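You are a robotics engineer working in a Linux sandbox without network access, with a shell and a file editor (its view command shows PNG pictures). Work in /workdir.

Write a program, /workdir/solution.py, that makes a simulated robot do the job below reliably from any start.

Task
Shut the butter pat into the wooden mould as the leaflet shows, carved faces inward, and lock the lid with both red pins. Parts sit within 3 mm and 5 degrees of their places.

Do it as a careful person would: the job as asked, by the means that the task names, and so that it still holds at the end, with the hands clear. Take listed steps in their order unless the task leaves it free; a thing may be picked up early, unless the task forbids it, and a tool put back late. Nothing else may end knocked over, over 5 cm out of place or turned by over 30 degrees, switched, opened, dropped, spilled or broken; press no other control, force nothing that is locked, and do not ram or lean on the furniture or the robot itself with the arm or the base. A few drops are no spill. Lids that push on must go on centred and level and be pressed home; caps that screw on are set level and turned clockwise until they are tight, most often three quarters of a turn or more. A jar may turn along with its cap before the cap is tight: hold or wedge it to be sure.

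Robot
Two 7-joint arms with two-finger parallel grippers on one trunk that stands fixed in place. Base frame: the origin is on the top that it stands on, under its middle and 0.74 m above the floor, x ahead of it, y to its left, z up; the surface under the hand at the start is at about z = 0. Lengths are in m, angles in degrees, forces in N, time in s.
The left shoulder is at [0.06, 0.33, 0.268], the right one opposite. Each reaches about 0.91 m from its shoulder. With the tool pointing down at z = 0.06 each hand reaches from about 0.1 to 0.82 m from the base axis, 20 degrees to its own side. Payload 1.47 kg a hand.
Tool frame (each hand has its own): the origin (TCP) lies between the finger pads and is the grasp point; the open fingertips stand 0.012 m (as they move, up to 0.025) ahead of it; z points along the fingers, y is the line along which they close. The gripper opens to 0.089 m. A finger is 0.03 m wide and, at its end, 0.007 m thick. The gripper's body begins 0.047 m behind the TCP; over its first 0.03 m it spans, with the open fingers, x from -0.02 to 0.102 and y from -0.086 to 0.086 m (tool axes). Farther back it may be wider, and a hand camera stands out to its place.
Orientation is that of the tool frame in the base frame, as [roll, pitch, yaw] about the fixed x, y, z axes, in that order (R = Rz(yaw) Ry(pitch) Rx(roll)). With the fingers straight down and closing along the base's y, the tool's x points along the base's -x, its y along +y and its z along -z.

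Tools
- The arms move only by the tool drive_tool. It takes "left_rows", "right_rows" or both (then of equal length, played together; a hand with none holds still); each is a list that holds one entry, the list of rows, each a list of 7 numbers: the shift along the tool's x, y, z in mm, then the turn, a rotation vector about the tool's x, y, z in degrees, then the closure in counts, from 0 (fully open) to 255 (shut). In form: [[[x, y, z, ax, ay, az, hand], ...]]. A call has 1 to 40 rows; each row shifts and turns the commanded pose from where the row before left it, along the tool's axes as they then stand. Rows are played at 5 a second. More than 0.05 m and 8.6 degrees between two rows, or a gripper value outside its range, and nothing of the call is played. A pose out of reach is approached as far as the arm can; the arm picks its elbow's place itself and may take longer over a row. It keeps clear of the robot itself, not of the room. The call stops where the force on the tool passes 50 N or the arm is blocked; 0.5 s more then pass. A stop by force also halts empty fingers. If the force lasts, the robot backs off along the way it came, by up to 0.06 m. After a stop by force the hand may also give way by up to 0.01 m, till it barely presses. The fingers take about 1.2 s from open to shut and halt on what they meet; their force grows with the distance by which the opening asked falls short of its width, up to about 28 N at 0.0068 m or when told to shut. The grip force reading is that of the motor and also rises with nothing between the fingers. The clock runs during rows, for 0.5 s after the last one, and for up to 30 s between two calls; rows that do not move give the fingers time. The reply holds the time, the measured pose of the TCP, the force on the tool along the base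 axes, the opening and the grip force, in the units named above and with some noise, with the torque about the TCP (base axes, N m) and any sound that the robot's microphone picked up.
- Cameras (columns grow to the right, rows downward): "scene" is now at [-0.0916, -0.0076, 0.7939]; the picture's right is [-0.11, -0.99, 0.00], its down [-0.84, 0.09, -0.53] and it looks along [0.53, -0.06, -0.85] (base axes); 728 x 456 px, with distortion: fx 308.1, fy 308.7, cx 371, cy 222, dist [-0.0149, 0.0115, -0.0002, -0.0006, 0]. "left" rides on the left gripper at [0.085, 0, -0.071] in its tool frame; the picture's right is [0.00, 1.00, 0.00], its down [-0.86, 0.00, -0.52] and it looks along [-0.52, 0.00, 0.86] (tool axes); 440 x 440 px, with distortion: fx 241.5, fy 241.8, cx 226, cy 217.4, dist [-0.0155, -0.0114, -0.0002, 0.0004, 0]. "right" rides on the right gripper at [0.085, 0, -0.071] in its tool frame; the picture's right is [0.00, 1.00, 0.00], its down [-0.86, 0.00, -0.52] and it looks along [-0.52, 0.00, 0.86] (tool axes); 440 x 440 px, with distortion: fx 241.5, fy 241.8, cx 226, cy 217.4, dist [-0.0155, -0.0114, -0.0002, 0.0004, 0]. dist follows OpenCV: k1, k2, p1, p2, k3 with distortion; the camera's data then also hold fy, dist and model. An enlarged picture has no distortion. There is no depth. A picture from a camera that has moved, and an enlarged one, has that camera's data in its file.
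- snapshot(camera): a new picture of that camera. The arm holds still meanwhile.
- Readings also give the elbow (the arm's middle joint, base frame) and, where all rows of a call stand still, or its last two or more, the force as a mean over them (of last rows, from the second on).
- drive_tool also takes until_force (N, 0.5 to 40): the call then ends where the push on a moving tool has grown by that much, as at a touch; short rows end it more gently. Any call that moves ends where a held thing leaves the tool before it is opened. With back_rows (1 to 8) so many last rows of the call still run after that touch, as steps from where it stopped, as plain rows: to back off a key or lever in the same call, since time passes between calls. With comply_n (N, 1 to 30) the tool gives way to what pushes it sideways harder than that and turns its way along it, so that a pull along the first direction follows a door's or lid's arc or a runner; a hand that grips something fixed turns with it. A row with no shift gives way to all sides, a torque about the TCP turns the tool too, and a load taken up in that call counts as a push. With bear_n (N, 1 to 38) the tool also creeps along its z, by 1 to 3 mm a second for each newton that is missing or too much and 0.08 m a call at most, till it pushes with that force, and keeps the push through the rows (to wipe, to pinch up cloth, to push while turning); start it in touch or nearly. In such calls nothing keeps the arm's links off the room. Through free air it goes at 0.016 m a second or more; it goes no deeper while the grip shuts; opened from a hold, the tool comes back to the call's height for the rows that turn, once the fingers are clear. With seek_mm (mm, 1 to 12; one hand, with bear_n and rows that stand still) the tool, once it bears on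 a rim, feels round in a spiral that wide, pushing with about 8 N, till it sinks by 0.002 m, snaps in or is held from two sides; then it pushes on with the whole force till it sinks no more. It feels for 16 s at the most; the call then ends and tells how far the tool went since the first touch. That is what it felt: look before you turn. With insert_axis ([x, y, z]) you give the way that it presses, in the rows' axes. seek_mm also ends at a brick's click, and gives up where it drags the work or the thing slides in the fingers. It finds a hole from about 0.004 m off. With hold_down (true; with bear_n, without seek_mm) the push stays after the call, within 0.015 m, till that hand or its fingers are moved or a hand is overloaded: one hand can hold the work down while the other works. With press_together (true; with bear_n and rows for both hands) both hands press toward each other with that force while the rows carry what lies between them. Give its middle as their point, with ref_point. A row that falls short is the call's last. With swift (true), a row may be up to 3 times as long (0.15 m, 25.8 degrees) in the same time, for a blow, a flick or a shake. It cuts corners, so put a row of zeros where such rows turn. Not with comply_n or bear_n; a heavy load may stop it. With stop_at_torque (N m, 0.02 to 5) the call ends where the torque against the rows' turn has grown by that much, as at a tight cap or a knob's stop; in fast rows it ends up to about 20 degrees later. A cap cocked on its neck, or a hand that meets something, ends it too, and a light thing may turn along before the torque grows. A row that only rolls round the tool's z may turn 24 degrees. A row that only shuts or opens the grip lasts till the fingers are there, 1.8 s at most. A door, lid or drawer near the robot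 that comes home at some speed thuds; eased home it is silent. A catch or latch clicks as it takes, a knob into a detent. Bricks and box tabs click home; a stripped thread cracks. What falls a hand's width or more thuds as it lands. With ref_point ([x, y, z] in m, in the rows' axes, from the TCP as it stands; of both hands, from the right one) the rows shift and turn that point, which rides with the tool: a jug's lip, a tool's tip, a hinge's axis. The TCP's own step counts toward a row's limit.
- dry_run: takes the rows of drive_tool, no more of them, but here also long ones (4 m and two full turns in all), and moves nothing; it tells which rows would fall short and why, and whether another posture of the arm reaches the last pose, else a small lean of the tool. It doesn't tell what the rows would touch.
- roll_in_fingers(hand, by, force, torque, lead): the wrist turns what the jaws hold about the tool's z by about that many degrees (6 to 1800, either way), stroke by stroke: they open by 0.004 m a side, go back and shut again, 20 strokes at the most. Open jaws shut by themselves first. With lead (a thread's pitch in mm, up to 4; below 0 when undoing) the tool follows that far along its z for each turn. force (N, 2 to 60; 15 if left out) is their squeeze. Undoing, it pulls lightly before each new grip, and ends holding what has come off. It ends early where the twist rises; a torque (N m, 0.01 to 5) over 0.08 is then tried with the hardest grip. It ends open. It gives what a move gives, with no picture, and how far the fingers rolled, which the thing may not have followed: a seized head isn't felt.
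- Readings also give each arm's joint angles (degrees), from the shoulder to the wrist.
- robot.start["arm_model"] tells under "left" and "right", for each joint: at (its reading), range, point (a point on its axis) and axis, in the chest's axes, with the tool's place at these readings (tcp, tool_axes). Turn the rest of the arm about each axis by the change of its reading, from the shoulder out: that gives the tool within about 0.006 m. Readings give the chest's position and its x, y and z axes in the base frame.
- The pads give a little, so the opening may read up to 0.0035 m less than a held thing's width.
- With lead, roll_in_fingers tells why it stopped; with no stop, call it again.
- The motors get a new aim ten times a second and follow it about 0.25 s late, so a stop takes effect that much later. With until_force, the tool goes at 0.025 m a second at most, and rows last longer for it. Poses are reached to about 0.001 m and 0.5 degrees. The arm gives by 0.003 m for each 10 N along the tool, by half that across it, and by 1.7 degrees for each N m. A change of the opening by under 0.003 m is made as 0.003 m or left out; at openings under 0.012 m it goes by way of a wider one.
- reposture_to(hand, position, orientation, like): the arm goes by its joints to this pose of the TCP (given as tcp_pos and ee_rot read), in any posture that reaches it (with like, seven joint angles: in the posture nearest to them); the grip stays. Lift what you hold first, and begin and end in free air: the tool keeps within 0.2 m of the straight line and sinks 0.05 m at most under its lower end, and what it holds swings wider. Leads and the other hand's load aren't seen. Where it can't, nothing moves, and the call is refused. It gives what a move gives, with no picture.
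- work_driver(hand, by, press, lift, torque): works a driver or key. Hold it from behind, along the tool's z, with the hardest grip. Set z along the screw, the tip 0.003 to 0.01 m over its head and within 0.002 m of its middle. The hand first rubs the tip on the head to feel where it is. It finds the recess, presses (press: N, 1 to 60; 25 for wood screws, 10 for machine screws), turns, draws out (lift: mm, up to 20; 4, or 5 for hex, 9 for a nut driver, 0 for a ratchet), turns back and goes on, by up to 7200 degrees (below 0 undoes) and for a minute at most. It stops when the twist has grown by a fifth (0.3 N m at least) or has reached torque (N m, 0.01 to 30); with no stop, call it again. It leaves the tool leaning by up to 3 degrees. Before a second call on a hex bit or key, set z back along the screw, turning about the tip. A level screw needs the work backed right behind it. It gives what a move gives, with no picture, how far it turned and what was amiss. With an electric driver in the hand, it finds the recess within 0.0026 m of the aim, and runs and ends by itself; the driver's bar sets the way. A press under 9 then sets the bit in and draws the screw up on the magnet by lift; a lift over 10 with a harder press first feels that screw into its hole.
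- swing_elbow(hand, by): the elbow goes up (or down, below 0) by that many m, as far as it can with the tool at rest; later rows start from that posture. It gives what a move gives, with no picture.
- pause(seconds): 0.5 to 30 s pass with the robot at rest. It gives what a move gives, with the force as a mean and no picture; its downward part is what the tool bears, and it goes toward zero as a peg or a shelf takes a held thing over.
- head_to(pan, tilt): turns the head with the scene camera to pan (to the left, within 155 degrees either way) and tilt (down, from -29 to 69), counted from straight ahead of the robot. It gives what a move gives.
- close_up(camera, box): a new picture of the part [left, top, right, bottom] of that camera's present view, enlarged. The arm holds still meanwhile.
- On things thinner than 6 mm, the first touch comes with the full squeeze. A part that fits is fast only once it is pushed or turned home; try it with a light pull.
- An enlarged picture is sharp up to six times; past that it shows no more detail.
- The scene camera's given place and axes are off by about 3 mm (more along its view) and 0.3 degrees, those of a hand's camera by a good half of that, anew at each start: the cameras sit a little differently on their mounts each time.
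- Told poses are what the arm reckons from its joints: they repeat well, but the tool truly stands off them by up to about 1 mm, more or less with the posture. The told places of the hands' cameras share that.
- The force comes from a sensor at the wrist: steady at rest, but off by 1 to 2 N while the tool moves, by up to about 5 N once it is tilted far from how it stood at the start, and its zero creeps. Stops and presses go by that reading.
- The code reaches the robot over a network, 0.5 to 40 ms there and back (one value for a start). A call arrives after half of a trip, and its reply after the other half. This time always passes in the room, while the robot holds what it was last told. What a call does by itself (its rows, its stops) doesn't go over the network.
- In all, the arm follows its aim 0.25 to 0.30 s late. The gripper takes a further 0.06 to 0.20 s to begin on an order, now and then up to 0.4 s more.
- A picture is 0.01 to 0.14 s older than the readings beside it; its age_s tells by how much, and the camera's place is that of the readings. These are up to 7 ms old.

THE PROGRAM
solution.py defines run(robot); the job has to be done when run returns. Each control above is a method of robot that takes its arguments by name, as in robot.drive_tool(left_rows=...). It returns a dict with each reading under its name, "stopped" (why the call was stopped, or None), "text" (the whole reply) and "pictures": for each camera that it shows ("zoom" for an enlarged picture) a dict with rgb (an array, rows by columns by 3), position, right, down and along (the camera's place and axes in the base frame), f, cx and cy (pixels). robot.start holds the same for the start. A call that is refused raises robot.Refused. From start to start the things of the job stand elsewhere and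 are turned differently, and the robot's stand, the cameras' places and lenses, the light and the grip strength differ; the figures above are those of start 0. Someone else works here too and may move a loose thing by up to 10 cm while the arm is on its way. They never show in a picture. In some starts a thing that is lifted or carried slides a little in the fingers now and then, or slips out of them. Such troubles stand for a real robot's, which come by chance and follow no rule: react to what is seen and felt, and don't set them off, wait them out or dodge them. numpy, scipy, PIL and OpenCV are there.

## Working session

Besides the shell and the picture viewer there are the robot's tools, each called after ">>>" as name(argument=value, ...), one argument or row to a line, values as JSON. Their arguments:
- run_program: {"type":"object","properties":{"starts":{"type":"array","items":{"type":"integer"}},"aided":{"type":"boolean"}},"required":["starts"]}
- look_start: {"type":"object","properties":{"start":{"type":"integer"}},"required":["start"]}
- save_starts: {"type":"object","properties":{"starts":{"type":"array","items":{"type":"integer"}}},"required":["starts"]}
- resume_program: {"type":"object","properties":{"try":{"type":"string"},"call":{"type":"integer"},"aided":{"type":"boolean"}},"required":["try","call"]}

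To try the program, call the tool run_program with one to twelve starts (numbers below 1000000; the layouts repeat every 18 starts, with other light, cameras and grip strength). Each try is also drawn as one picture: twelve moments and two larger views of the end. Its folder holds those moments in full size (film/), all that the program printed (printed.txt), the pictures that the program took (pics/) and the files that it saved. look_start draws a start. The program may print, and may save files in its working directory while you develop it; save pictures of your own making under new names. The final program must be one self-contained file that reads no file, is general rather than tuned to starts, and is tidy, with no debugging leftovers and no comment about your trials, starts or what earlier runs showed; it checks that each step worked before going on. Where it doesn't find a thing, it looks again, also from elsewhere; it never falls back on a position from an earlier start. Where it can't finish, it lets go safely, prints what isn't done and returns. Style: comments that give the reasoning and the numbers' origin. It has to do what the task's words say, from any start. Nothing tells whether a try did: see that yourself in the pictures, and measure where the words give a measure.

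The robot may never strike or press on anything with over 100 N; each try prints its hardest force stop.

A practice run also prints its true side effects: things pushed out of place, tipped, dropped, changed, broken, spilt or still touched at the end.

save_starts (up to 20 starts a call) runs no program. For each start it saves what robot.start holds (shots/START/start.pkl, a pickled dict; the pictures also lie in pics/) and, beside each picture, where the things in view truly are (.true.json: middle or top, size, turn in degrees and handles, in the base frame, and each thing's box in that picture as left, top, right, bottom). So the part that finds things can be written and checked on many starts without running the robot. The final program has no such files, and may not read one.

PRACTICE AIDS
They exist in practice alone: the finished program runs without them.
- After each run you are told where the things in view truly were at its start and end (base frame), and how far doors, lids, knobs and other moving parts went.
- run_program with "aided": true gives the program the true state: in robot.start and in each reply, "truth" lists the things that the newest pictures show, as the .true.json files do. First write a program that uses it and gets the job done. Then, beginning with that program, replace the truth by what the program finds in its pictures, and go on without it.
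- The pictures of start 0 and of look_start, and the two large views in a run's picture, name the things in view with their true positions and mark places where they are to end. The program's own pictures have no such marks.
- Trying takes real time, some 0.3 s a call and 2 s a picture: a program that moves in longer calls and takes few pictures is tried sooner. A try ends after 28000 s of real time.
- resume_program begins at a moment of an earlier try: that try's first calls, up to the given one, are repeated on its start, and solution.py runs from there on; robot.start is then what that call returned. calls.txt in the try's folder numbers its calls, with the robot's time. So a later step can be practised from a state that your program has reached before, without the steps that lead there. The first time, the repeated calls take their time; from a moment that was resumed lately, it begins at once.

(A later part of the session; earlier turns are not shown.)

View /workdir/runs/027_start140/film.png

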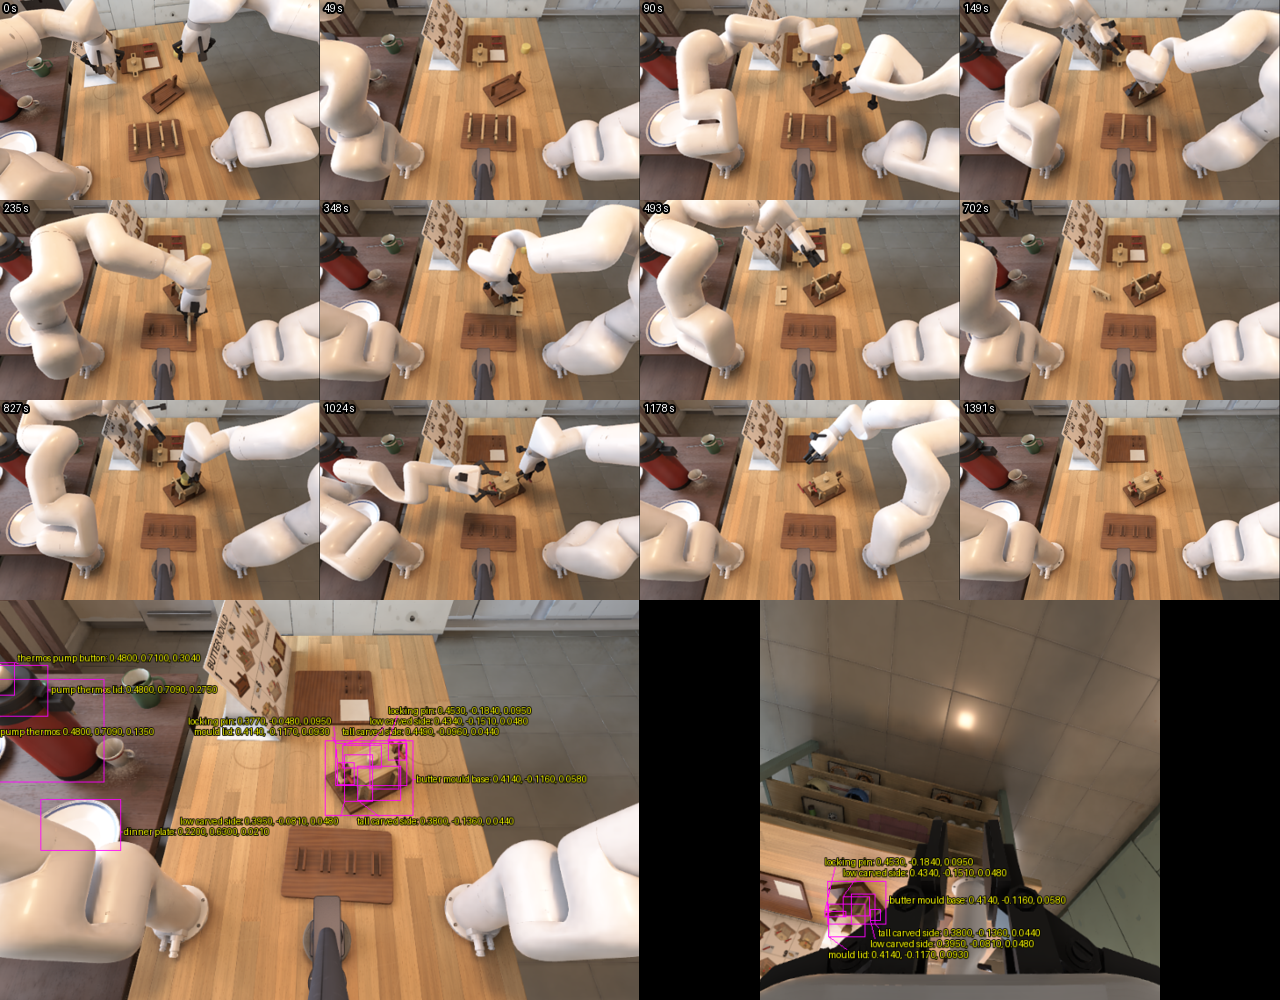

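View /workdir/runs/027_start145/film.png

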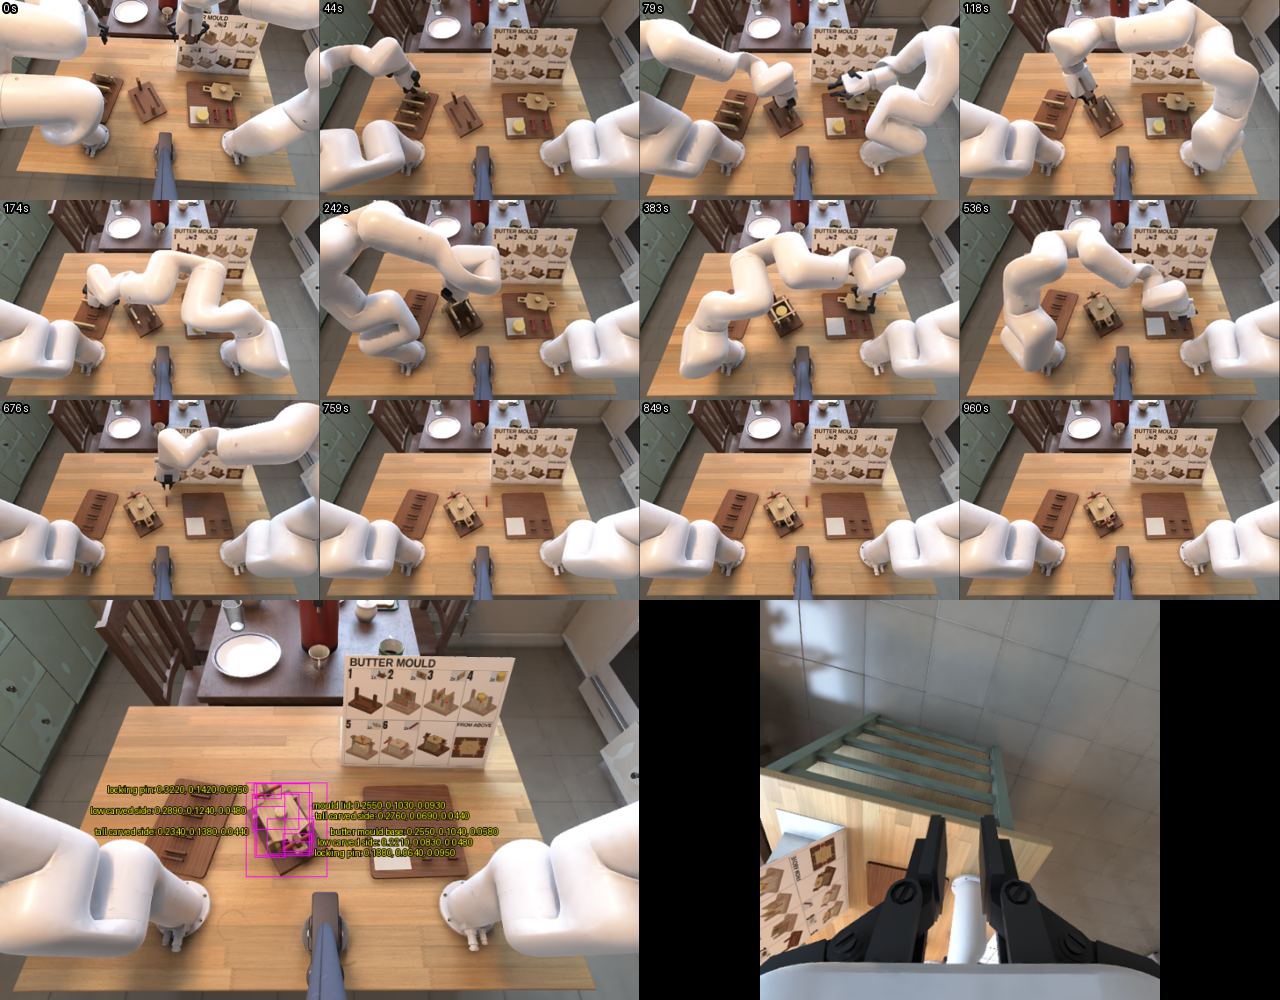

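```bash
cd /workdir && cat dev/hold.py | sed -n 1,420p
```

```text
from rig import *
from table import *


# ---------------------------------------------------------------------------------------------
# How each part is held and where it goes
# ---------------------------------------------------------------------------------------------

# width: between the pads; open, release: the opening to come and to let go with; gates: how far
# from its seat the part first meets something, the tight one last; short: how far from its seat it
# is let go as a rule, for want of room for the fingers, and how far at most (all mm). The butter
# slips down the rest of the way; a pin is pushed, and from 32 mm on it would tip out of its hole.
Handling = collections.namedtuple("Handling", "width open release gates short")
HANDLING = {"tall side": Handling(10, 30, 30, (8,), (0, 5)), "low side": Handling(10, 30, 18, (60, 29), (0, 17)),
            "butter": Handling(56, 78, 66, (60,), (30, 40)), "lid": Handling(30, 55, 55, (37,), (0, 22)),
            "pin": Handling(10, 20, 20, (50,), (22, 29))}
# Seats in the base's frame. A side's carved face is its +y face, so it looks at the middle.
SEATS = {"tall side": [turn(Z, a) @ shift(0, -40 * MM, 10 * MM) for a in (0, 180)],
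         "low side": [turn(Z, a) @ shift(0, -40 * MM, 18 * MM) for a in (90, 270)],
         "butter": [turn(Z, a) @ shift(z=18 * MM) for a in range(0, 360, 45)],
         "lid": [turn(Z, a) @ shift(z=68 * MM) for a in (0, 180)],
         "pin": [shift(x * MM, 0, 95.9 * MM) @ turn(Z, a) for x in (78, -78) for a in (90, 270)]}
CLEARANCE = 1.5 * MM        # between the hand and what it isn't to touch
CARRY = 0.14                # the height of what is carried: 25 mm above the posts' tops

# spin: a turn that leaves the thing as it is; tool: the hand's pose in the frame so turned; width, open: mm;
# stroke: the hand's first shift from there. With no width, the shut hand only drags the thing.
Grasp = collections.namedtuple("Grasp", "cost spin tool width open stroke", defaults=[0.03 * Z])
# goal: a seat, or a pose on the table; route: poses to pass, or a posture to go to; posture: which of those offered it starts from.
Delivery = collections.namedtuple("Delivery", "cost posture goal route")


def from_above(width, height, yaw=0, lean=0, aside=0):
    """The pose of a hand, open by `width`, with the fingertips at that height (mm). It leans toward its
    camera, in the plane of the pads, and stands `aside` mm to the camera's side of the middle."""
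    return turn(Z, yaw) @ shift(aside * MM, 0, height * MM) @ turn(X, 180) @ turn(Y, -lean) @ shift(z=-fingertip(width * MM))


def by_corners(width, height, yaw, lean, aside=0):
    """Like from_above, but it is the pads' lowest corners that are at that place."""
    return from_above(width, height, yaw, lean, aside) @ shift(-np.sign(lean) * 15.5 * MM)


def grasps(kind):
    """The grasps with which a part can be fitted."""
    width, opening = HANDLING[kind][:2]

    def grasp(cost, *how, spin=np.eye(4)):
        return Grasp(cost, spin, from_above(width, *how), width, opening)

    if kind == "tall side":
        return [grasp(abs(lean) / 10, 43, yaw, lean) for yaw in (0, 180) for lean in (0, 20, -20)]
    if kind == "low side":      # held upright, the finger's link meets the post before the side is down
        return [grasp(cost, 44, yaw, lean, aside) for yaw in (0, 180) for cost, lean, aside in ((0, 22, 8), (0.5, 0, 0), (2, -22, -8))]
    if kind == "butter":        # by its top 14 mm, as there is no room for fingers in the mould
        return [grasp(abs(lean) / 10, 32, 0, lean, spin=turn(Z, yaw)) for yaw in range(0, 360, 30) for lean in (0, 15, -15, -30)]
    if kind == "lid":           # from across it the camera sees both ears
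        return [grasp(abs(lean) / 15 + (yaw % 180 == 0), 33, yaw, lean) for yaw in (90, 270, 0, 180) for lean in (0, 15, -15, 30, -30)]
    # A pin is taken between its cradles; to reach a far one the hand rolls round it. The fingertips have to pass
    # over the lid's ear, 6 mm under the pin's axis; leaning back they do so, and yet reach well past the axis.
    return [grasp(cost + abs(roll) / 20 + abs(aside) / 2, height, 0, lean, aside, spin=turn(Z, yaw) @ turn(X, roll))
            for cost, height, lean in ((0, -4.5, -15), (1, -3, 0)) for yaw in (0, 180)
            for roll in (0, 15, -15, 25, -25, 35, -35, 45, -45) for aside in (0, 2.5, -2.5)]


@functools.lru_cache(None)
def rescue_grasps(kind):
    """More grasps, for a part that has fallen: good only for laying it down in a better way or place."""
    width, opening = HANDLING[kind][:2]
    shape, same, more = SHAPES[kind], np.eye(4), []
    top, middle = shape.high[2] / MM, shift(*shape.middle)
    if kind in SIDES:
        more += [Grasp(1, same, from_above(width, top - 16, yaw, lean, aside), width, opening)
                 for yaw in (0, 180) for lean in (0, 25, -25, -45) for aside in (0, 25, -25, 50, -50)]
        # Flat on the table it is taken by its notches, with one corner of each pad 6 mm deep in them;
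        # a quarter turn about the line between the pads then stands it up.
        for yaw, lean, corner in itertools.product((90, 270), (35, -55, 55, -35, 75, -75, 90, -90, 125, -125, 145, -145),
                                                   (48, 56, 71) if kind == "tall side" else (8, 21, 25)):
            c, s = math.cos(math.radians(lean)), math.sin(math.radians(lean))
            tool = from_above(68.8, corner - np.sign(c) * 15.5 * abs(s), yaw, lean, np.sign(s) * (15.5 * abs(c) - 1))
            more.append(Grasp(0, same, tool, 68.8, 73))
        for roll, yaw, lean, aside in itertools.product((90, -90), (0, 180), (0, 25, -25), (0, 15, -15)):       # across its height
            more.append(Grasp(1, same, middle @ turn(X, roll) @ from_above(top, abs(lean) / 4 - 2, yaw, lean, aside), top, top + 14))
    if kind == "butter":        # on its side: through its middle, leaning toward either end, or by its flat ends
        for flip, yaw in itertools.product((0, 180), (0, 180, 20, -20, 160, 200)):
            spin = middle @ turn(X, flip) @ turn(Z, yaw) @ inv(middle)
            more += [Grasp(0, spin, middle @ turn(Y, lean) @ from_above(width, -8), width, 68) for lean in (35, -55, 45, -35, 20, 90)]
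            more += [Grasp(1, spin, middle @ turn(Y, 90) @ from_above(top, 0, 90), top, top + 16)]
    if kind == "lid":           # by its knob from any side; upside down by its plug, to be stood on its edge first
        more += [Grasp(abs(lean) / 30, same, from_above(width, 36, yaw, lean), width, 44)
                 for yaw in range(0, 360, 30) for lean in (0, 25, -25, 45, -50)]
        more += [Grasp(1, same, turn(X, 180) @ by_corners(66, -7.5, yaw, lean, aside), 66, 78)
                 for yaw in (90, 270) for lean in (0, 25, 40, -25, -40, -55) for aside in (0, 20, -20)]
    if kind == "pin":           # across it or, if it lies along something, by its ends; the pads reach 3 mm under its axis
        for yaw in (0, 180):
            more += [Grasp(abs(roll) / 20, turn(Z, yaw) @ turn(X, roll), by_corners(width, -3, 0, lean, aside), width, 16)
                     for roll in (0, 20, -20, 40, -40) for lean in (0, 25, -25, -50) for aside in (0, 15, -15, 30, -30)]
            more += [Grasp(2, same, by_corners(70, -3, yaw + 90, lean), 70, 80) for lean in (0, 30, -30, 45, -45, -55, -65)]
            more += [Grasp(3, same, from_above(70, -3, yaw + 90 + skew, 0, aside), 70, 80) for skew in (0, 6, -6) for aside in (7, -7, 12, -12)]

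    def bites(grasp):
        """Whether the pads, each 2.5 mm further in, would be well inside the part."""
        pads = box(np.arange(-15, 15.1), (grasp.width / 2 - 2.5, 2.5 - grasp.width / 2), fingertip(grasp.width * MM) / MM - np.arange(30))
        return shape.distance(apply(grasp.tool, np.array(pads) * MM)).min() < -1.5 * MM

    def passes(grasp):
        return all(shape.distance(apply(grasp.tool @ shift(z=-back * MM), hand_points(round(grasp.open)))).min() > 0.8 * MM for back in (0, 4, 10))

    return grasps(kind) + [grasp for grasp in more if bites(grasp) and passes(grasp)]


def off_seat(kind, seat, distance):
    """The pose that far from the seat along the way in."""
    return seat @ shift(-distance) if kind == "pin" else shift(z=distance) @ seat


def over_seat(kind, seat):
    """Where the way in starts."""
    T = off_seat(kind, seat, (HANDLING[kind].gates[0] + 10) * MM)
    return shift(z=CARRY - T[2, 3]) @ T


def misfit(thing, T):
    """How far (m, degrees) a thing is from the pose T; a round one's turn about its axis doesn't count."""
    offset = apply(T - thing.T, thing.shape.middle)
    if thing.kind not in ROUND_ABOUT:
        return np.linalg.norm(offset), apart(T, thing.T)[1]
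    if thing.kind == "butter":      # in the mould its foot is hidden, so its height is only roughly seen
        offset[2] = max(0, abs(offset[2]) - 4 * MM)
    axis = ROUND_ABOUT[thing.kind]
    return np.linalg.norm(offset), math.degrees(math.acos(min(1, abs(T[:3, axis] @ thing.T[:3, axis]))))


def pusher(back):
    """The shut hand at the tail of a pin that is `back` from its seat: half a pin (35 mm) and half a finger
    (15.5 mm) behind it. Let go, the tail sags, and dragged downward by the fingers it would jam like a
    drawer; so they rise by 0.35 mm for each mm, which is faster than the tail does, till the pin has tipped level."""
    return shift(-back - 50.5 * MM, 0, -0.35 * max(0, back - 10 * MM)) @ from_above(0, -6)


def looking_at(point, azimuth, slant, distance):
    """The pose of an upright camera that has the point in the middle of its picture."""
    return shift(*point) @ turn(Z, azimuth + 90) @ turn(X, 180 + slant) @ shift(z=-distance)


def placed(T, balls):
    return np.c_[apply(T, balls[:, :3]), balls[:, 3]]


class Planner:
    """Chooses arm, grasp, seat and postures together, so that a part that is picked up can be fitted."""

    def __init__(self, rig, table):
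        self.rig, self.table = rig, table
        self.shortfalls = {}
        self.tried = []         # (arm, the hand's pose) of grasps so far: one that failed isn't the first choice again
        self.awkward = []       # poses from which a part couldn't be fitted: it isn't laid down so again

    def free_seats(self, kind):
        return [seat for seat in SEATS[kind] if all(apart(seat, part.seat)[0] > 0.02 for part in self.table.fitted(kind))]

    def shortfall(self, kind, seat, tool):
        """How far from its seat the part has to be let go, for the opening hand to touch nothing; None if that is too far."""
        handling, parts = HANDLING[kind], tuple(self.table.fitted())
        bodies = [Body(SHAPES["base"], np.eye(4))] + [Body(part.shape, part.seat) for part in parts]
        key = kind, parts, seat.tobytes(), tool.tobytes()
        if key not in self.shortfalls:
            distances = np.arange(max(0, handling.short[0] - 5), handling.short[1] + 1) * MM
            self.shortfalls[key] = next((distance for distance in distances
                                         if all(hand_gap(off_seat(kind, seat, distance) @ tool, opening * MM, bodies) > CLEARANCE
                                                for opening in (handling.width, handling.release))), None)
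        return self.shortfalls[key]

    def way_in(self, thing, seat, tool):
        """The hand's poses from over the seat to where it is done; None if the hand has no room."""
        kind, base = thing.kind, self.table.base
        short = self.shortfall(kind, seat, tool)
        if short is None:
            return None
        poses = [over_seat(kind, seat) @ tool] + [off_seat(kind, seat, d) @ tool for d in ((HANDLING[kind].gates[0] + 10) * MM, short)]
        if kind == "pin":
            poses += [seat @ pusher(short + 7 * MM), seat @ pusher(0)]
        poses = [base.T @ T for T in poses]
        loose = [other for other in self.table.standing(thing) if other is not base and other.seat is None]
        return poses if all(hand_gap(T, HANDLING[kind].release * MM, loose) > 5 * MM for T in poses) else None

    def ways_in(self, thing, grasp, start):
        """(cost, seat, the hand's poses) for each free seat, those with the least turn from `start` first."""
        for seat in sorted(self.free_seats(thing.kind), key=lambda seat: apart(start, self.table.base.T @ seat @ grasp.tool)[1]):
            way = self.way_in(thing, seat, grasp.tool)
            if way:
                yield max(0, self.shortfall(thing.kind, seat, grasp.tool) / MM - HANDLING[thing.kind].short[0]) / 5, seat, way

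    def clearings(self, thing):
        """Free spots near a thing. Between the things that stand on the table there is sure to be table."""
        bodies = self.table.standing(thing)
        hull = ConvexHull(np.concatenate([body.corners[:, :2] for body in bodies])).equations
        spots = np.array(box(np.arange(0.22, 0.66, 0.02), np.arange(-0.44, 0.45, 0.02), (0.01,)))
        spots = spots[(spots[:, :2] @ hull[:, :2].T + hull[:, 2]).max(1) < 0] * [1, 1, 0]
        room = np.min([body.shape.distance(apply(inv(body.T), spots + 5 * MM * Z)) for body in bodies], 0)
        costs, chosen = np.linalg.norm(spots - thing.middle, axis=1) + 5 * np.maximum(0, 0.11 - room), []
        for i in np.argsort(costs):
            if room[i] > thing.shape.radius + 0.01 and all(np.linalg.norm(spots[i] - spot) > 0.08 for spot in chosen):
                chosen.append(spots[i])
        return chosen[:4]

    def ways_down(self, thing, grasp, start, spots):
        """Like ways_in, for laying the thing on one of the spots: upright if the grasp allows it, else on its side."""
        bodies, shape = self.table.standing(thing), thing.shape
        tipped = [turn(Y if thing.kind == "butter" else X, angle) for angle in (90, -90) if thing.kind != "pin"]
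        for toll, R in [(0, np.eye(4))] + [(10, R) for R in tipped]:
            rest = R @ shift(*-shape.middle)
            rest[2, 3] -= apply(rest, shape.corners)[:, 2].min()
            fall = max(0, 1.1 * CLEARANCE - hand_gap(rest @ grasp.tool, grasp.open * MM, ()))       # where the fingers meet the table first
            if fall < (6 if thing.kind == "pin" else 2) * MM:
                yaws = sorted(range(0, 360, 30), key=lambda yaw: apart(start, turn(Z, yaw) @ rest @ grasp.tool)[1])
                for (k, spot), yaw in itertools.product(enumerate(spots), yaws[:7]):
                    goal = shift(*spot[:2], fall) @ turn(Z, yaw) @ rest
                    at = goal @ grasp.tool
                    way = [shift(z=CARRY) @ at, at, at @ shift(z=-0.035)]
                    if all(hand_gap(T, grasp.open * MM, bodies) > CLEARANCE for T in way + [shift(z=0.04) @ at]):
                        yield toll + k / 2 + 4 * sum(np.less(apart(T, goal), (0.06, 50)).all() for T in self.awkward), goal, way

    def delivery(self, arm, thing, grasp, start, postures, costs, ways, bound=np.inf):
        """The best of the ways for a hand that holds the thing and stands at `start` in one of the
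        postures. A load is best carried low and straight; failing that, the arm goes by its joints."""
        bodies, best = self.table.standing(thing), None
        riders = arm.riders(grasp.width * MM + 0.015, Body(thing.shape, inv(grasp.tool)))
        for cost_of_way, goal, way in ways(thing, grasp, start):
            raised = shift(z=max(0, way[0][2, 3] - start[2, 3])) @ start
            halfway, angle = raised @ twist(untwist(inv(raised) @ way[0]) / 2), apart(raised, way[0])[1]
            other_way_round = pose(halfway[:3, 3], turn(Z, 180)[:3, :3] @ halfway[:3, :3])
            for via, toll in ((halfway, angle / 200), (other_way_round, (360 - angle) / 200), (None, 5)):
                toll += cost_of_way
                if toll + costs.min() >= bound or via is other_way_round and (angle < 90 or halfway[2, 2] > -0.8):
                    continue
                if via is None:
                    ends, worst = arm.postures(way, riders, bodies)
                    routes = [(worst[j] + 0.3 * np.linalg.norm(end - q), i, end) for j, end in enumerate(ends)
                              for i, q in enumerate(postures) if end[5] * q[5] > 0]       # flipping the wrist would tip the load
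                else:
                    swept = [T for A, B in ((raised, via), (via, way[0])) for T in between(A, B, 0.03, 15)]
                    if self.rig.gap(np.concatenate([placed(T, riders) for T in swept]), bodies) < 5 * MM:
                        continue
                    worst = arm.flow(postures, [start, raised, via] + way, riders, bodies)[1]
                    routes = [(cost, i, [raised, via, way[0]]) for i, cost in enumerate(worst)]
                for cost, i, route in routes:
                    if toll + costs[i] + cost < bound:
                        bound = toll + costs[i] + cost
                        best = Delivery(bound, i, goal, route)
        return best

    def blocked(self, thing, start, stroke):
        """Whether the thing, shifted by `start`, would run into something on that stroke."""
        bodies, offsets = self.table.standing(thing), np.linspace(start, start + stroke, 11)[1:] + 2 * MM * Z
        return any(edge_gap(Body(thing.shape, shift(*offset) @ thing.T), bodies) < -1 * MM for offset in offsets)

    def covered(self, thing, start=np.zeros(3)):
        return self.blocked(thing, start, 0.1 * Z)

    def slides(self, thing):
        """Level strokes of 45 mm that take a thing into the open. The best end 0.2 m from the base's
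        middle: there the mould isn't in the hand's way, and the arms still reach well."""
        strokes = [turn(Z, heading(thing.T) + angle)[:3, 0] * 0.045 for angle in range(0, 360, 15)]
        strokes = [stroke for stroke in strokes if not self.blocked(thing, np.zeros(3), stroke) and not self.covered(thing, stroke)]
        return sorted(strokes, key=lambda stroke: abs(np.linalg.norm((thing.middle + stroke - self.table.base.middle)[:2]) - 0.2))

    def drags(self, thing):
        """Ways to drag a thing by its top; the shut fingertips start 3 mm over it."""
        points = apply(thing.T, thing.shape.points[::len(thing.shape.points) // 250])
        top, lifts, hands = thing.corners[:, 2].max(), np.arange(-1, 30) * MM, []
        spots = apply(thing.T, thing.shape.middle + np.array([(0, 0, 0), (0.8, 0, 0), (-0.8, 0, 0)]) * thing.shape.high)
        for spot, yaw, aside, lean, roll in itertools.product(spots, range(0, 360, 90), (0, 12, -12), (0, 15, -15, -40), (0, 35, -35)):
            T = shift(*spot[:2], top) @ turn(Z, heading(thing.T) + yaw) @ turn(X, roll) @ from_above(0, 0, 0, lean) @ shift(aside * MM)
            gaps = hand_shape(0).distance(apply(inv(T), points - lifts[:, None, None] * Z))
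            touch = len(lifts) - 1 - np.argmax(gaps.min(1)[::-1] < 0)
            if gaps[touch].min() < 0 and points[gaps[touch].argmin(), 2] > top - 1.5 * MM:      # lower down it would skid off
                hands.append((abs(roll) / 35, inv(thing.T) @ shift(z=lifts[touch] + 4 * MM) @ T))
        strokes = self.slides(thing)
        if thing.kind == "pin":     # across its axis it soon rolls from under the fingers
            strokes.sort(key=lambda stroke: abs(unit(stroke) @ thing.T[:3, 0]) < 0.9)
        return [Grasp(2 * k + cost, np.eye(4), tool, 0, 0, stroke) for k, stroke in enumerate(strokes[:6]) for cost, tool in hands]

    def reach(self, thing, grasp):
        """The hand's poses before, at and after the grasp."""
        T = thing.T @ grasp.spin @ grasp.tool
        return T @ shift(z=-0.08), T, shift(*grasp.stroke) @ T

    def room(self, thing, grasp):
        """The least gap round the hand as it comes down on the thing, shuts and makes its stroke."""
        (_, T, after), bodies, gap = self.reach(thing, grasp), self.table.standing(thing), np.inf
        coming = [(T @ shift(z=-back), grasp.open) for back in (0, 0.025, 0.05)]
        for hand, opening in [(hand, grasp.width) for hand in (T, after, (T + after) / 2)] + coming:
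            gap = min(gap, hand_gap(hand, opening * MM, bodies))
            if gap < 0:
                break
        return gap

    def fetch(self, things, choices, ways=None):
        """The best (thing, arm, grasp, posture to start from) with which one of the ways can then be gone, or None."""
        best, least, pairs = None, np.inf, []
        for thing in things:        # one that has got under something is pulled out first
            pulls = self.slides(thing)[::4] if ways and thing.fallen and self.covered(thing) else []
            pulled = [grasp._replace(stroke=pull + 3 * MM * Z) for grasp in choices for pull in pulls]
            pairs += [(grasp, thing) for grasp in pulled or choices]
        for grasp, thing in sorted(pairs, key=lambda pair: pair[0].cost):
            if grasp.cost + 0.5 >= least:
                break
            poses, bodies = self.reach(thing, grasp), self.table.standing(thing)
            room = self.room(thing, grasp) if poses[1][2, 2] < -0.3 else 0
            for arm in self.rig.arms if room > CLEARANCE else ():
                failures = sum(other is arm and np.less(apart(T, poses[1]), (0.008, 8)).all() for other, T in self.tried)
                toll, riders = grasp.cost + max(0, 4 * MM - room) / MM + 3 * failures, arm.riders(grasp.open * MM)
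                if toll + 0.5 >= least or failures > 2:
                    continue
                postures, costs = arm.postures(poses, riders, bodies)
                if len(postures):
                    costs = costs + toll + 0.1 * np.linalg.norm(arm.q - postures, axis=1)
                    delivery = Delivery(costs.min(), costs.argmin(), None, None)
                    if ways:
                        lifted = arm.flow(postures, poses, riders, bodies)[0]
                        delivery = self.delivery(arm, thing, grasp, poses[-1], lifted, costs, ways, least - 0.2)
                    if delivery and delivery.cost < least:
                        best, least = (thing, arm, grasp, postures[delivery.posture]), delivery.cost
        return best

    def errand(self, ways):
        """The best (arm, posture, way) for a shut hand to go one of the ways, or None."""
        bodies, best, least = self.table.standing(), None, np.inf
        for way, arm in itertools.product(ways, self.rig.arms):
            postures, costs = arm.postures(way, arm.riders(0), bodies)
            for q, cost in zip(postures, costs + 0.1 * np.linalg.norm(arm.q - postures, axis=1)):
                if cost < least:
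                    best, least = (arm, q, way), cost
        return best

    def viewpoint(self, arms, point, outlooks, avoid=None):
        """The best (arm, posture) for a hand's camera to look at the point. Each outlook is a cost
        and the camera's place: its azimuth, its slant from plumb and its distance."""
        best, least, bodies = None, np.inf, self.table.standing()
        for (toll, azimuth, slant, distance), arm, spin in itertools.product(sorted(outlooks), arms, (0, 60, -60, 180)):
            # The fingers fill the lower part of the picture, so the point is put 10 degrees above its middle.
            T = looking_at(point, azimuth, slant, distance) @ turn(Z, spin) @ turn(X, -10) @ inv(arm.lens)
            toll, riders = toll + abs(spin) / 90, arm.riders()
            if toll < least and self.rig.gap(placed(T, riders), bodies) > 0.03:
                postures, costs = arm.postures([T], riders, bodies, avoid)
                for q, cost in zip(postures, toll + costs + 0.1 * np.linalg.norm(arm.q - postures, axis=1)):
                    if cost < least:
                        best, least = (arm, q), cost
        return best

    def watchpoint(self, arm, thing, way, tool):
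        """Where the other hand can watch this one go its way with the thing. What slides in the fingers does so
        along the pads, which the holding hand's camera sees edge-on; so the other looks at the pads face-on."""
        riders, bodies, q = arm.riders(load=arm.load), self.table.standing(), arm.q[None]
        swept = [arm.standing()]
        for A, B in zip([arm.T] + way, way):
            q = arm.flow(q, [A, B], riders, bodies)[0]
            swept.append(arm.balls(q[0], riders))
        swept = np.concatenate(swept) + [0, 0, 0, 0.01]
        points = apply(way[1] @ inv(tool), thing.shape.points[::7])
        screens = [body for body in bodies if body is not thing] + [Body(hand_shape(round(arm.opening / MM)), way[1])]
        point, outlooks = (2 * points.mean(0) + self.table.base.middle) / 3, []
        for side, off, slant, distance in itertools.product((90, -90), (0, 20, -20, 40, -40, 55, -55), (55, 42), (0.34, 0.42)):
            azimuth = heading(way[1]) + side + off
            eye = looking_at(point, azimuth, slant, distance)[:3, 3]
            hidden = np.any([body.hides(eye, points, 0) for body in screens], 0).mean()
            sight_line = np.c_[np.linspace(eye, point, 12)[:9], np.full(9, 0.02)]
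            if ball_gaps(sight_line, swept[swept[:, 3] > 0.054]).min() > 0:
                outlooks.append((5 * hidden + (off / 40) ** 2 + (slant < 50) / 2 + (distance > 0.4) / 2, azimuth, slant, distance))
        return self.viewpoint([arm.other], point, outlooks, swept)
```

```bash
cd /workdir && cat dev/job.py | sed -n 1,400p
```

```text
from hold import *


# ---------------------------------------------------------------------------------------------
# Getting about and finding things
# ---------------------------------------------------------------------------------------------

ORDER = ("tall side", "low side", "butter", "lid", "pin")       # as on the leaflet
# The task allows 3 mm and 5 degrees; a part of that is kept for the measurement's error.
IN_PLACE = 2.5 * MM, 4


class Scout:
    def __init__(self, rig, table, planner):
        self.rig, self.table, self.planner = rig, table, planner

    def go(self, arm, posture):
        """Moves one arm; the other gets out of the way first."""
        try:
            arm.other.travel(PARKED, self.table.standing())
        except NoWay:
            self.park()
        arm.travel(posture, self.table.standing())

    def park(self):
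        """Each arm may be in the other's way, so the first is tried again after the second."""
        first, second = sorted(self.rig.arms, key=lambda arm: (arm.load is not None, abs(arm.q - PARKED).max()))
        with contextlib.suppress(NoWay):
            first.travel(PARKED, self.table.standing())
        for arm in (second, first):
            arm.travel(PARKED, self.table.standing())

    def begin(self):
        for arm in self.rig.arms:       # above all that may stand on the table
            arm.move(shift(z=max(0, 0.37 - arm.T[2, 3])) @ arm.T)
            arm.calibrate()
            arm.set_opening(30 * MM)
        self.survey()

    def survey(self):
        """Seeks anew, with the scene camera, whatever isn't where it was."""
        self.park()
        self.table.survey(self.rig.overview(), *TABLE)
        places = np.concatenate([thing.corners for thing in self.table.standing()] + [[arm.shoulder for arm in self.rig.arms]])
        self.rig.area = places[:, :2].min(0) - 0.05, places[:, :2].max(0) + 0.05

    def inspect(self, point, azimuths, slants, distance):
        """Brings an empty hand's camera to look at the point; gives that arm, or None if none gets there."""
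        outlooks = [(k / 2, azimuth, slant, distance) for azimuth in azimuths for k, slant in enumerate(slants)]
        found = self.planner.viewpoint([arm for arm in self.rig.arms if arm.load is None], point, outlooks)
        if found is None:
            return None
        self.go(*found)
        return found[0]

    def look_twice(self, spot, reach):
        """Pictures, from two sides, of what is within reach of a spot. The nearest big thing ties them together."""
        table, views, azimuths = self.table, [], np.arange(0, 360, 30)
        marks = sorted(table.loose(*FLAT), key=lambda mark: np.linalg.norm(mark.middle - spot))[:1]
        for _ in range(2):
            arm = self.inspect(spot, azimuths, (35, 25, 45), 0.32)
            if arm:
                view = arm.look(spot + np.array(round_piece([(reach, 0)])))
                for mark in marks:
                    table.align(view, mark) if views else table.track(mark, view, 0.02)
                views.append(view)
                azimuths = math.degrees(math.atan2(*(view.eye - spot)[1::-1])) + np.array([60, -60, 90, -90, 120, -120])
        return views

    def retrieve(self, thing, spot=None):
        """Looks for a part that has fallen, by default round where it was last; tells whether it is found."""
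        spot = np.r_[(apply(thing.last, thing.shape.middle) if spot is None else spot)[:2], 0.03]
        views = self.look_twice(spot, RUMMAGE)
        found = views and self.table.rummage(thing, views, spot)
        for view in views:
            self.table.read_faces(view)
        return found

    def search(self, kind):
        """Looks for a thing that the scene camera doesn't show: from close by, first where it went missing."""
        table = self.table
        lost = [thing for thing in table.things if thing.kind == kind and kind in PARTS and thing.T is None and thing.last is not None]
        spots = []
        for spot in [place for what, place in table.losses[::-1] if what == kind] + [thing.middle for thing in table.loose("board", "rack", "base")]:
            spots += [spot] * all(np.linalg.norm(spot - other) > 0.05 for other in spots)
        grid = [np.array([x, y, 0]) for x, y in itertools.product(*(np.arange(low + 0.1, high, 0.25) for low, high in TABLE.T))]
        for spot in spots + sorted(grid, key=lambda p: min((np.linalg.norm(p - s) for s in spots), default=0)):
            if any(self.retrieve(thing, spot) for thing in lost[:1]):
                return
            arm = self.inspect(spot, range(0, 360, 45), (15, 30, 45), 0.36)
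            if arm:
                table.survey(arm.look(), spot[:2] - 0.22, spot[:2] + 0.22)
            if table.loose(kind):
                return

    def read_faces(self, side):
        """Looks at a side's faces; one whose carved face can't be told counts as missing.
        From 42 degrees off plumb on, its neighbour in the rack hides the flower."""
        near = np.concatenate([other.corners for other in self.table.loose(*SIDES) if np.linalg.norm(other.middle - side.middle) < 0.2])
        for azimuths in ((90, 270), (90,), (270,)):
            arm = self.inspect(side.middle, heading(side.T) + np.array(azimuths), (35, 28, 42), 0.27)
            if arm:
                self.table.sort_sides(arm.look(near))
            if side.faced or side.T is None:        # it may have turned out to be of the other kind
                return
        self.table.lose(side)

    def find(self, kind):
        """The loose things of that kind, once at least one is known."""
        for seek in (None, self.survey, lambda: self.search(kind)):
            if seek:
                seek()
            while unread := [side for side in self.table.loose(kind) if not side.faced]:
                self.read_faces(unread[0])
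            if self.table.loose(kind):
                return self.table.loose(kind)
        self.table.losses.clear()       # next time no place is left out
        raise Trouble(f"the {kind} is nowhere to be seen")

    def check_on(self, things):
        """Takes a close look at things and their neighbours, whose poses from afar are a few millimetres off."""
        for thing in things:
            arm = not thing.fallen and self.inspect(thing.middle, range(0, 360, 45), (15, 30, 45), 0.27)
            if arm and not self.table.track_around(thing, arm.look()):
                self.table.lose(thing)

    def review(self):
        """Tells whether the parts that were fitted last are still in place; they hold the others there."""
        table, base, in_place = self.table, self.table.base, True
        parts = next(filter(None, map(table.fitted, ORDER[::-1])), [])
        views = self.look_twice(base.middle, 0.13) if parts and base.T is not None else []
        if not views or table.match(base, base.T, views).merit < 0.58:
            return not parts
        for part in parts:
            found = table.match(part, part.T, views, spread(3, 3))
            if found.merit > 0.7:
                part.T, part.seat = found.T, inv(base.T) @ found.T
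                gone = not any(np.less(misfit(part, base.T @ seat), IN_PLACE).all() for seat in SEATS[part.kind])
            else:
                gone = found.merit < 0.45 and found.seen > 0.3
            if gone:
                table.lose(part)
                table.rummage(part, views, base.middle)
                in_place = False
        return in_place


# ---------------------------------------------------------------------------------------------
# Fitting one part
# ---------------------------------------------------------------------------------------------

TOUCH = 3.5         # N: just above the 2 N by which the force reading is off in a move
# mm by which the opening asked falls short of the butter's width. Butter and pads give by 1 mm for each 2.2 N,
# after the first 1.1 mm; so this grips with some 4 N: enough for its weight of 1 N, and well under the 7 N that dent it.
BUTTER_SQUEEZE = 3
# Where to aim (mm, across the way in) when a part that looks well aimed still catches: the joints' play is 0.6 mm.
NUDGES = np.array([(0, 0), (0, 0), (0.7, 0), (-0.7, 0), (0, 0.7), (0, -0.7), (0.9, 0.9), (-0.9, -0.9), (0.9, -0.9), (-0.9, 0.9)]) * MM


class Moved(Trouble):
    """The base isn't where it was."""


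class Fitting:
    """One go at taking a part of some kind and fitting it."""

    def __init__(self, scout, kind):
        self.scout, self.rig, self.table, self.planner = scout, scout.rig, scout.table, scout.planner
        self.kind, self.handling, self.base = kind, HANDLING[kind], scout.table.base
        self.thing = self.arm = self.grasp = self.home = self.watcher = self.seat = None

    def run(self):
        if not self.lodged():
            fittable = self.approach()
            self.pick()
            if not fittable:
                raise Trouble(f"the {self.kind} has to be laid down in a better way")
            self.deliver()
            self.finish()
        elif self.kind in ("butter", "pin"):
            self.come_back()
            self.finish()
        self.thing.seat, self.thing.fallen = inv(self.base.T) @ self.thing.T, False

    def lodged(self):
        """Whether a part is in its place already, or so near it that a push will do: the butter
        anywhere on the mould's floor, a pin with its tip in the hole."""
        self.scout.find("base")
        near = {"butter": (12 * MM, 10), "pin": (38 * MM, 15)}.get(self.kind, IN_PLACE)
        for self.thing, self.seat in itertools.product(self.scout.find(self.kind), self.planner.free_seats(self.kind)):
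            if np.less(misfit(self.thing, self.base.T @ self.seat), near).all():
                if self.kind != "pin" or self.left() >= 0 and self.aside() < 6 * MM:
                    return True
        self.thing = self.seat = None
        return False

    # ----- taking it

    def choose(self):
        """The plan for the next part, and whether that is to fit it or only to get it to lie better.
        A part that lies on the base is in the way of the others."""
        planner = self.planner
        for looked in (False, True):
            self.scout.find("base")
            things = self.scout.find(self.kind)
            things = [thing for thing in things if self.table.over(self.base, thing.middle)] or things
            plan = planner.fetch(things, grasps(self.kind), planner.ways_in)
            if plan:
                return plan, True
            if not looked:
                self.scout.check_on(things)
        planner.awkward += [thing.T for thing in things]
        plan = planner.fetch(things, rescue_grasps(self.kind), functools.partial(planner.ways_down, spots=planner.clearings(things[0])))
        plan = plan or planner.fetch(things[:1], planner.drags(things[0]))
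        if plan is None:
            self.thing = things[0]      # to be measured again
            raise Trouble(f"no hand can take the {self.kind}")
        return plan, False

    def approach(self):
        """Brings a hand just over a part, looking at it on the way down. Tells whether it can be fitted so."""
        for _ in range(3):
            (self.thing, self.arm, self.grasp, posture), fittable = self.choose()
            if not self.arm.calibrated:
                self.arm.calibrate()
            self.planner.tried.append((self.arm, self.planner.reach(self.thing, self.grasp)[1]))
            self.arm.set_opening(self.grasp.open * MM)
            self.scout.go(self.arm, posture)
            if self.hover():
                return fittable
            self.withdraw()
            if self.thing.T is None:
                self.scout.retrieve(self.thing) if self.thing.fallen else self.scout.survey()
        raise Trouble(f"the {self.kind} isn't where it was seen")

    def hover(self):
        """Comes down till the fingertips are just above the part. Tells whether it still lies as planned."""
        table, thing, arm, planned = self.table, self.thing, self.arm, self.thing.T
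        for height in (0.06, 0.035, None):
            if not (table.track_around(thing, arm.look()) and table.track(thing, arm.look(thing.corners), 0.02)):
                table.lose(thing)
                return False
            if apart(planned, thing.T)[0] > 0.025 or self.planner.room(thing, self.grasp) < CLEARANCE / 2:
                return False
            if height and arm.feel(self.planner.reach(thing, self.grasp)[1] @ shift(z=-height), TOUCH + 1):
                raise Trouble(f"the hand met something over the {self.kind}")
        return True

    def pick(self):
        thing, arm, grasp = self.thing, self.arm, self.grasp
        _, at, after = self.planner.reach(thing, grasp)
        if arm.feel(at @ shift(z=-0.028), TOUCH + 1) or arm.feel(at, TOUCH + 1):
            if apart(arm.T, at)[0] > 2.5 * MM:      # else it is the table, a little higher than reckoned
                raise Trouble(f"the hand met something over the {self.kind}")
            arm.feel(shift(z=1.5 * MM) @ arm.T, 15)
        if not grasp.width:
            arm.drag(grasp.stroke)
            arm.feel(arm.aim @ shift(z=-0.04), 12)
            raise Trouble(f"the {self.kind} had to be dragged to where a hand can take it")
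        self.grip_softly() if self.kind == "butter" else arm.set_opening(0)
        if not self.holds() or abs(arm.opening - grasp.width * MM) > 4 * MM:
            arm.set_opening(grasp.open * MM)
            raise Trouble(f"the fingers missed the {self.kind}")
        thing.held, arm.load, self.home = True, Body(thing.shape, inv(grasp.tool)), thing.T @ grasp.spin
        self.step(after, 15)

    def grip_softly(self):
        """Fingers that come from far overshoot, and the least step is 3 mm; so each go starts from 3 mm over the butter's width."""
        arm, opening = self.arm, (self.grasp.width - BUTTER_SQUEEZE) * MM
        for _ in range(5):
            arm.set_opening((self.grasp.width + 3) * MM)
            arm.set_opening(opening)
            forces = [self.rig.call("pause", seconds=1)[f"{arm.name}_finger_force"] for _ in range(2)]
            if 2.4 <= min(forces) and max(forces) <= 6:
                return
            if abs(forces[1] - forces[0]) < 1:
                opening += np.clip((forces[1] - 4) / 2.2, -0.7, 0.7) * MM

    def holds(self):
        """Fingers that stand free read next to no force, unless they are shut; the lightest grip reads 2.4 N.
        After a slip they take a moment to settle."""
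        arm = self.arm
        if arm.jolted or arm.squeeze < 2:
            self.rig.call("pause", seconds=0.8)
            arm.jolted = False
        return arm.squeeze > 1.2 and arm.opening > 4 * MM

    def step(self, T, force=TOUCH, creep=False):
        """A slow move with the part in the hand; tells whether it was stopped."""
        stopped = self.arm.creep(T, force) if creep else self.arm.feel(T, force)
        if not self.holds():
            raise Trouble(f"the {self.kind} has slipped out")
        return stopped

    def carry(self, ways):
        """Takes the part to the start of the best of the ways; gives where that one leads."""
        arm = self.arm
        self.seat = self.watcher = None
        grasp = self.grasp._replace(tool=inv(arm.load.T))
        delivery = self.planner.delivery(arm, self.thing, grasp, arm.aim, arm.q[None], np.zeros(1), ways)
        if delivery is None:
            raise NoWay(f"the {arm.name} hand has nowhere to take the {self.kind}")
        if isinstance(delivery.route, list):
            arm.other.travel(PARKED, self.table.standing())
            arm.move(*delivery.route)
        else:
            self.withdraw()
            self.scout.go(arm, delivery.route)
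        if not self.holds():
            raise Trouble(f"the {self.kind} has slipped out")
        self.thing.T = arm.T @ arm.load.T
        return delivery.goal

    def bring(self):
        """Carries the part over a free seat, and has the other hand watch it there."""
        arm, base, tool = self.arm, self.base, inv(self.arm.load.T)
        self.scout.find("base")
        seat = self.carry(self.planner.ways_in)
        planned, view = base.T, arm.look()
        if not (self.table.track(base, view, 0.02) or self.table.track(base, view, 0.12)):
            self.scout.survey()
            raise Moved("the base isn't where it was seen")
        way = self.planner.way_in(self.thing, seat, tool)
        if apart(planned, base.T)[0] > 0.02 or way is None:
            raise Moved("the base keeps moving")
        self.seat = seat
        self.watch(way, tool)

    def watch(self, way, tool):
        found = self.planner.watchpoint(self.arm, self.thing, way, tool)
        if found:
            with contextlib.suppress(NoWay):
                self.arm.other.travel(found[1], self.table.standing())
                self.watcher = self.arm.other

    def deliver(self):
        for goes_left in (3, 2, 1, 0):
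            try:
                self.bring()
                self.insert()
                break
            except Moved:
                if not goes_left:
                    raise
                self.withdraw()
        self.let_go(self.handling.release)
        if self.kind != "pin":      # it drops the rest of the way
            self.thing.T = self.base.T @ self.seat

    def let_go(self, opening):
        thing, arm = self.thing, self.arm
        thing.T, thing.held, arm.load = arm.T @ arm.load.T, False, None
        arm.set_opening(opening * MM)

    # ----- measuring it against the base

    def views(self, close):
        """Pictures of the part and the base together, so that the cameras' errors cancel; the
        watcher's comes last. `close` adds enlarged ones of the part's ends."""
        table, base, thing, arm = self.table, self.base, self.thing, self.arm
        both = np.r_[base.corners, thing.corners]
        views, before = [arm.look(both)], base.T
        if not table.track(base, views[0], 0.02):
            raise Moved("the base isn't where it was seen")
        if close:
            corners = thing.shape.corners
            ends = [corners] if self.kind in ROUND_ABOUT else [corners[side * corners[:, 0] > corners[:, 0].max() - 0.022] for side in (1, -1)]
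            ahead = shift(*(0.012 * self.way)) @ thing.T
            views += [arm.look(np.r_[apply(thing.T, end), apply(ahead, end)]) for end in ends]
            table.put(base, table.match(base, base.T, views, reach=1.5 * MM).T)
        if not thing.held:
            thing.T = base.T @ inv(before) @ thing.T
        if self.watcher:
            view = self.watcher.look(both)
            views += [view] * table.align(view, base)
        return views

    def measure(self, views, sigma, offsets, yaws=(0,)):
        """Updates the part's pose; if it isn't about where it was, it is sought at those offsets and turns."""
        thing, wide = self.thing, views[:1] + views[1:][-1:]
        finds = [self.table.match(thing, thing.T, wide, sigma, 3 * MM)]
        if finds[0].merit < 0.78:
            finds += [self.table.match(thing, shift(*offset) @ thing.T @ turn(Z, yaw), wide, sigma) for offset in offsets for yaw in yaws]
        found = self.table.match(thing, max(finds, key=lambda find: find.merit).T, views, sigma, 1.5 * MM)
        if found.merit < 0.5:
            raise Trouble(f"the {self.kind} isn't where it should be")
        thing.T = found.T

    def sight(self, close=True):
        """Measures how the part lies in the fingers. The pads hold it centred and square
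        between them, if it is flat; along them it may have slid and turned. The lid's knob is round."""
        arm = self.arm
        self.thing.T = arm.T @ arm.load.T
        play = spread((4, 1, 4), (0.7, 4, 0.7) if self.kind in SIDES else (2, 4, 3)).reshape(2, 3)
        slides = [arm.T[:3, :3] @ np.array([x, 0, z]) * MM for x in (-12, -6, 0, 6, 12) for z in (-6, 0, 6, 12)]
        yaws = (0, 5, -5, 10, -10) if self.kind == "lid" else (0,)
        self.measure(self.views(close), np.sqrt(play ** 2 @ arm.load.T[:3, :3] ** 2).ravel(), slides, yaws)
        arm.load.T = inv(arm.T) @ self.thing.T

    @property
```

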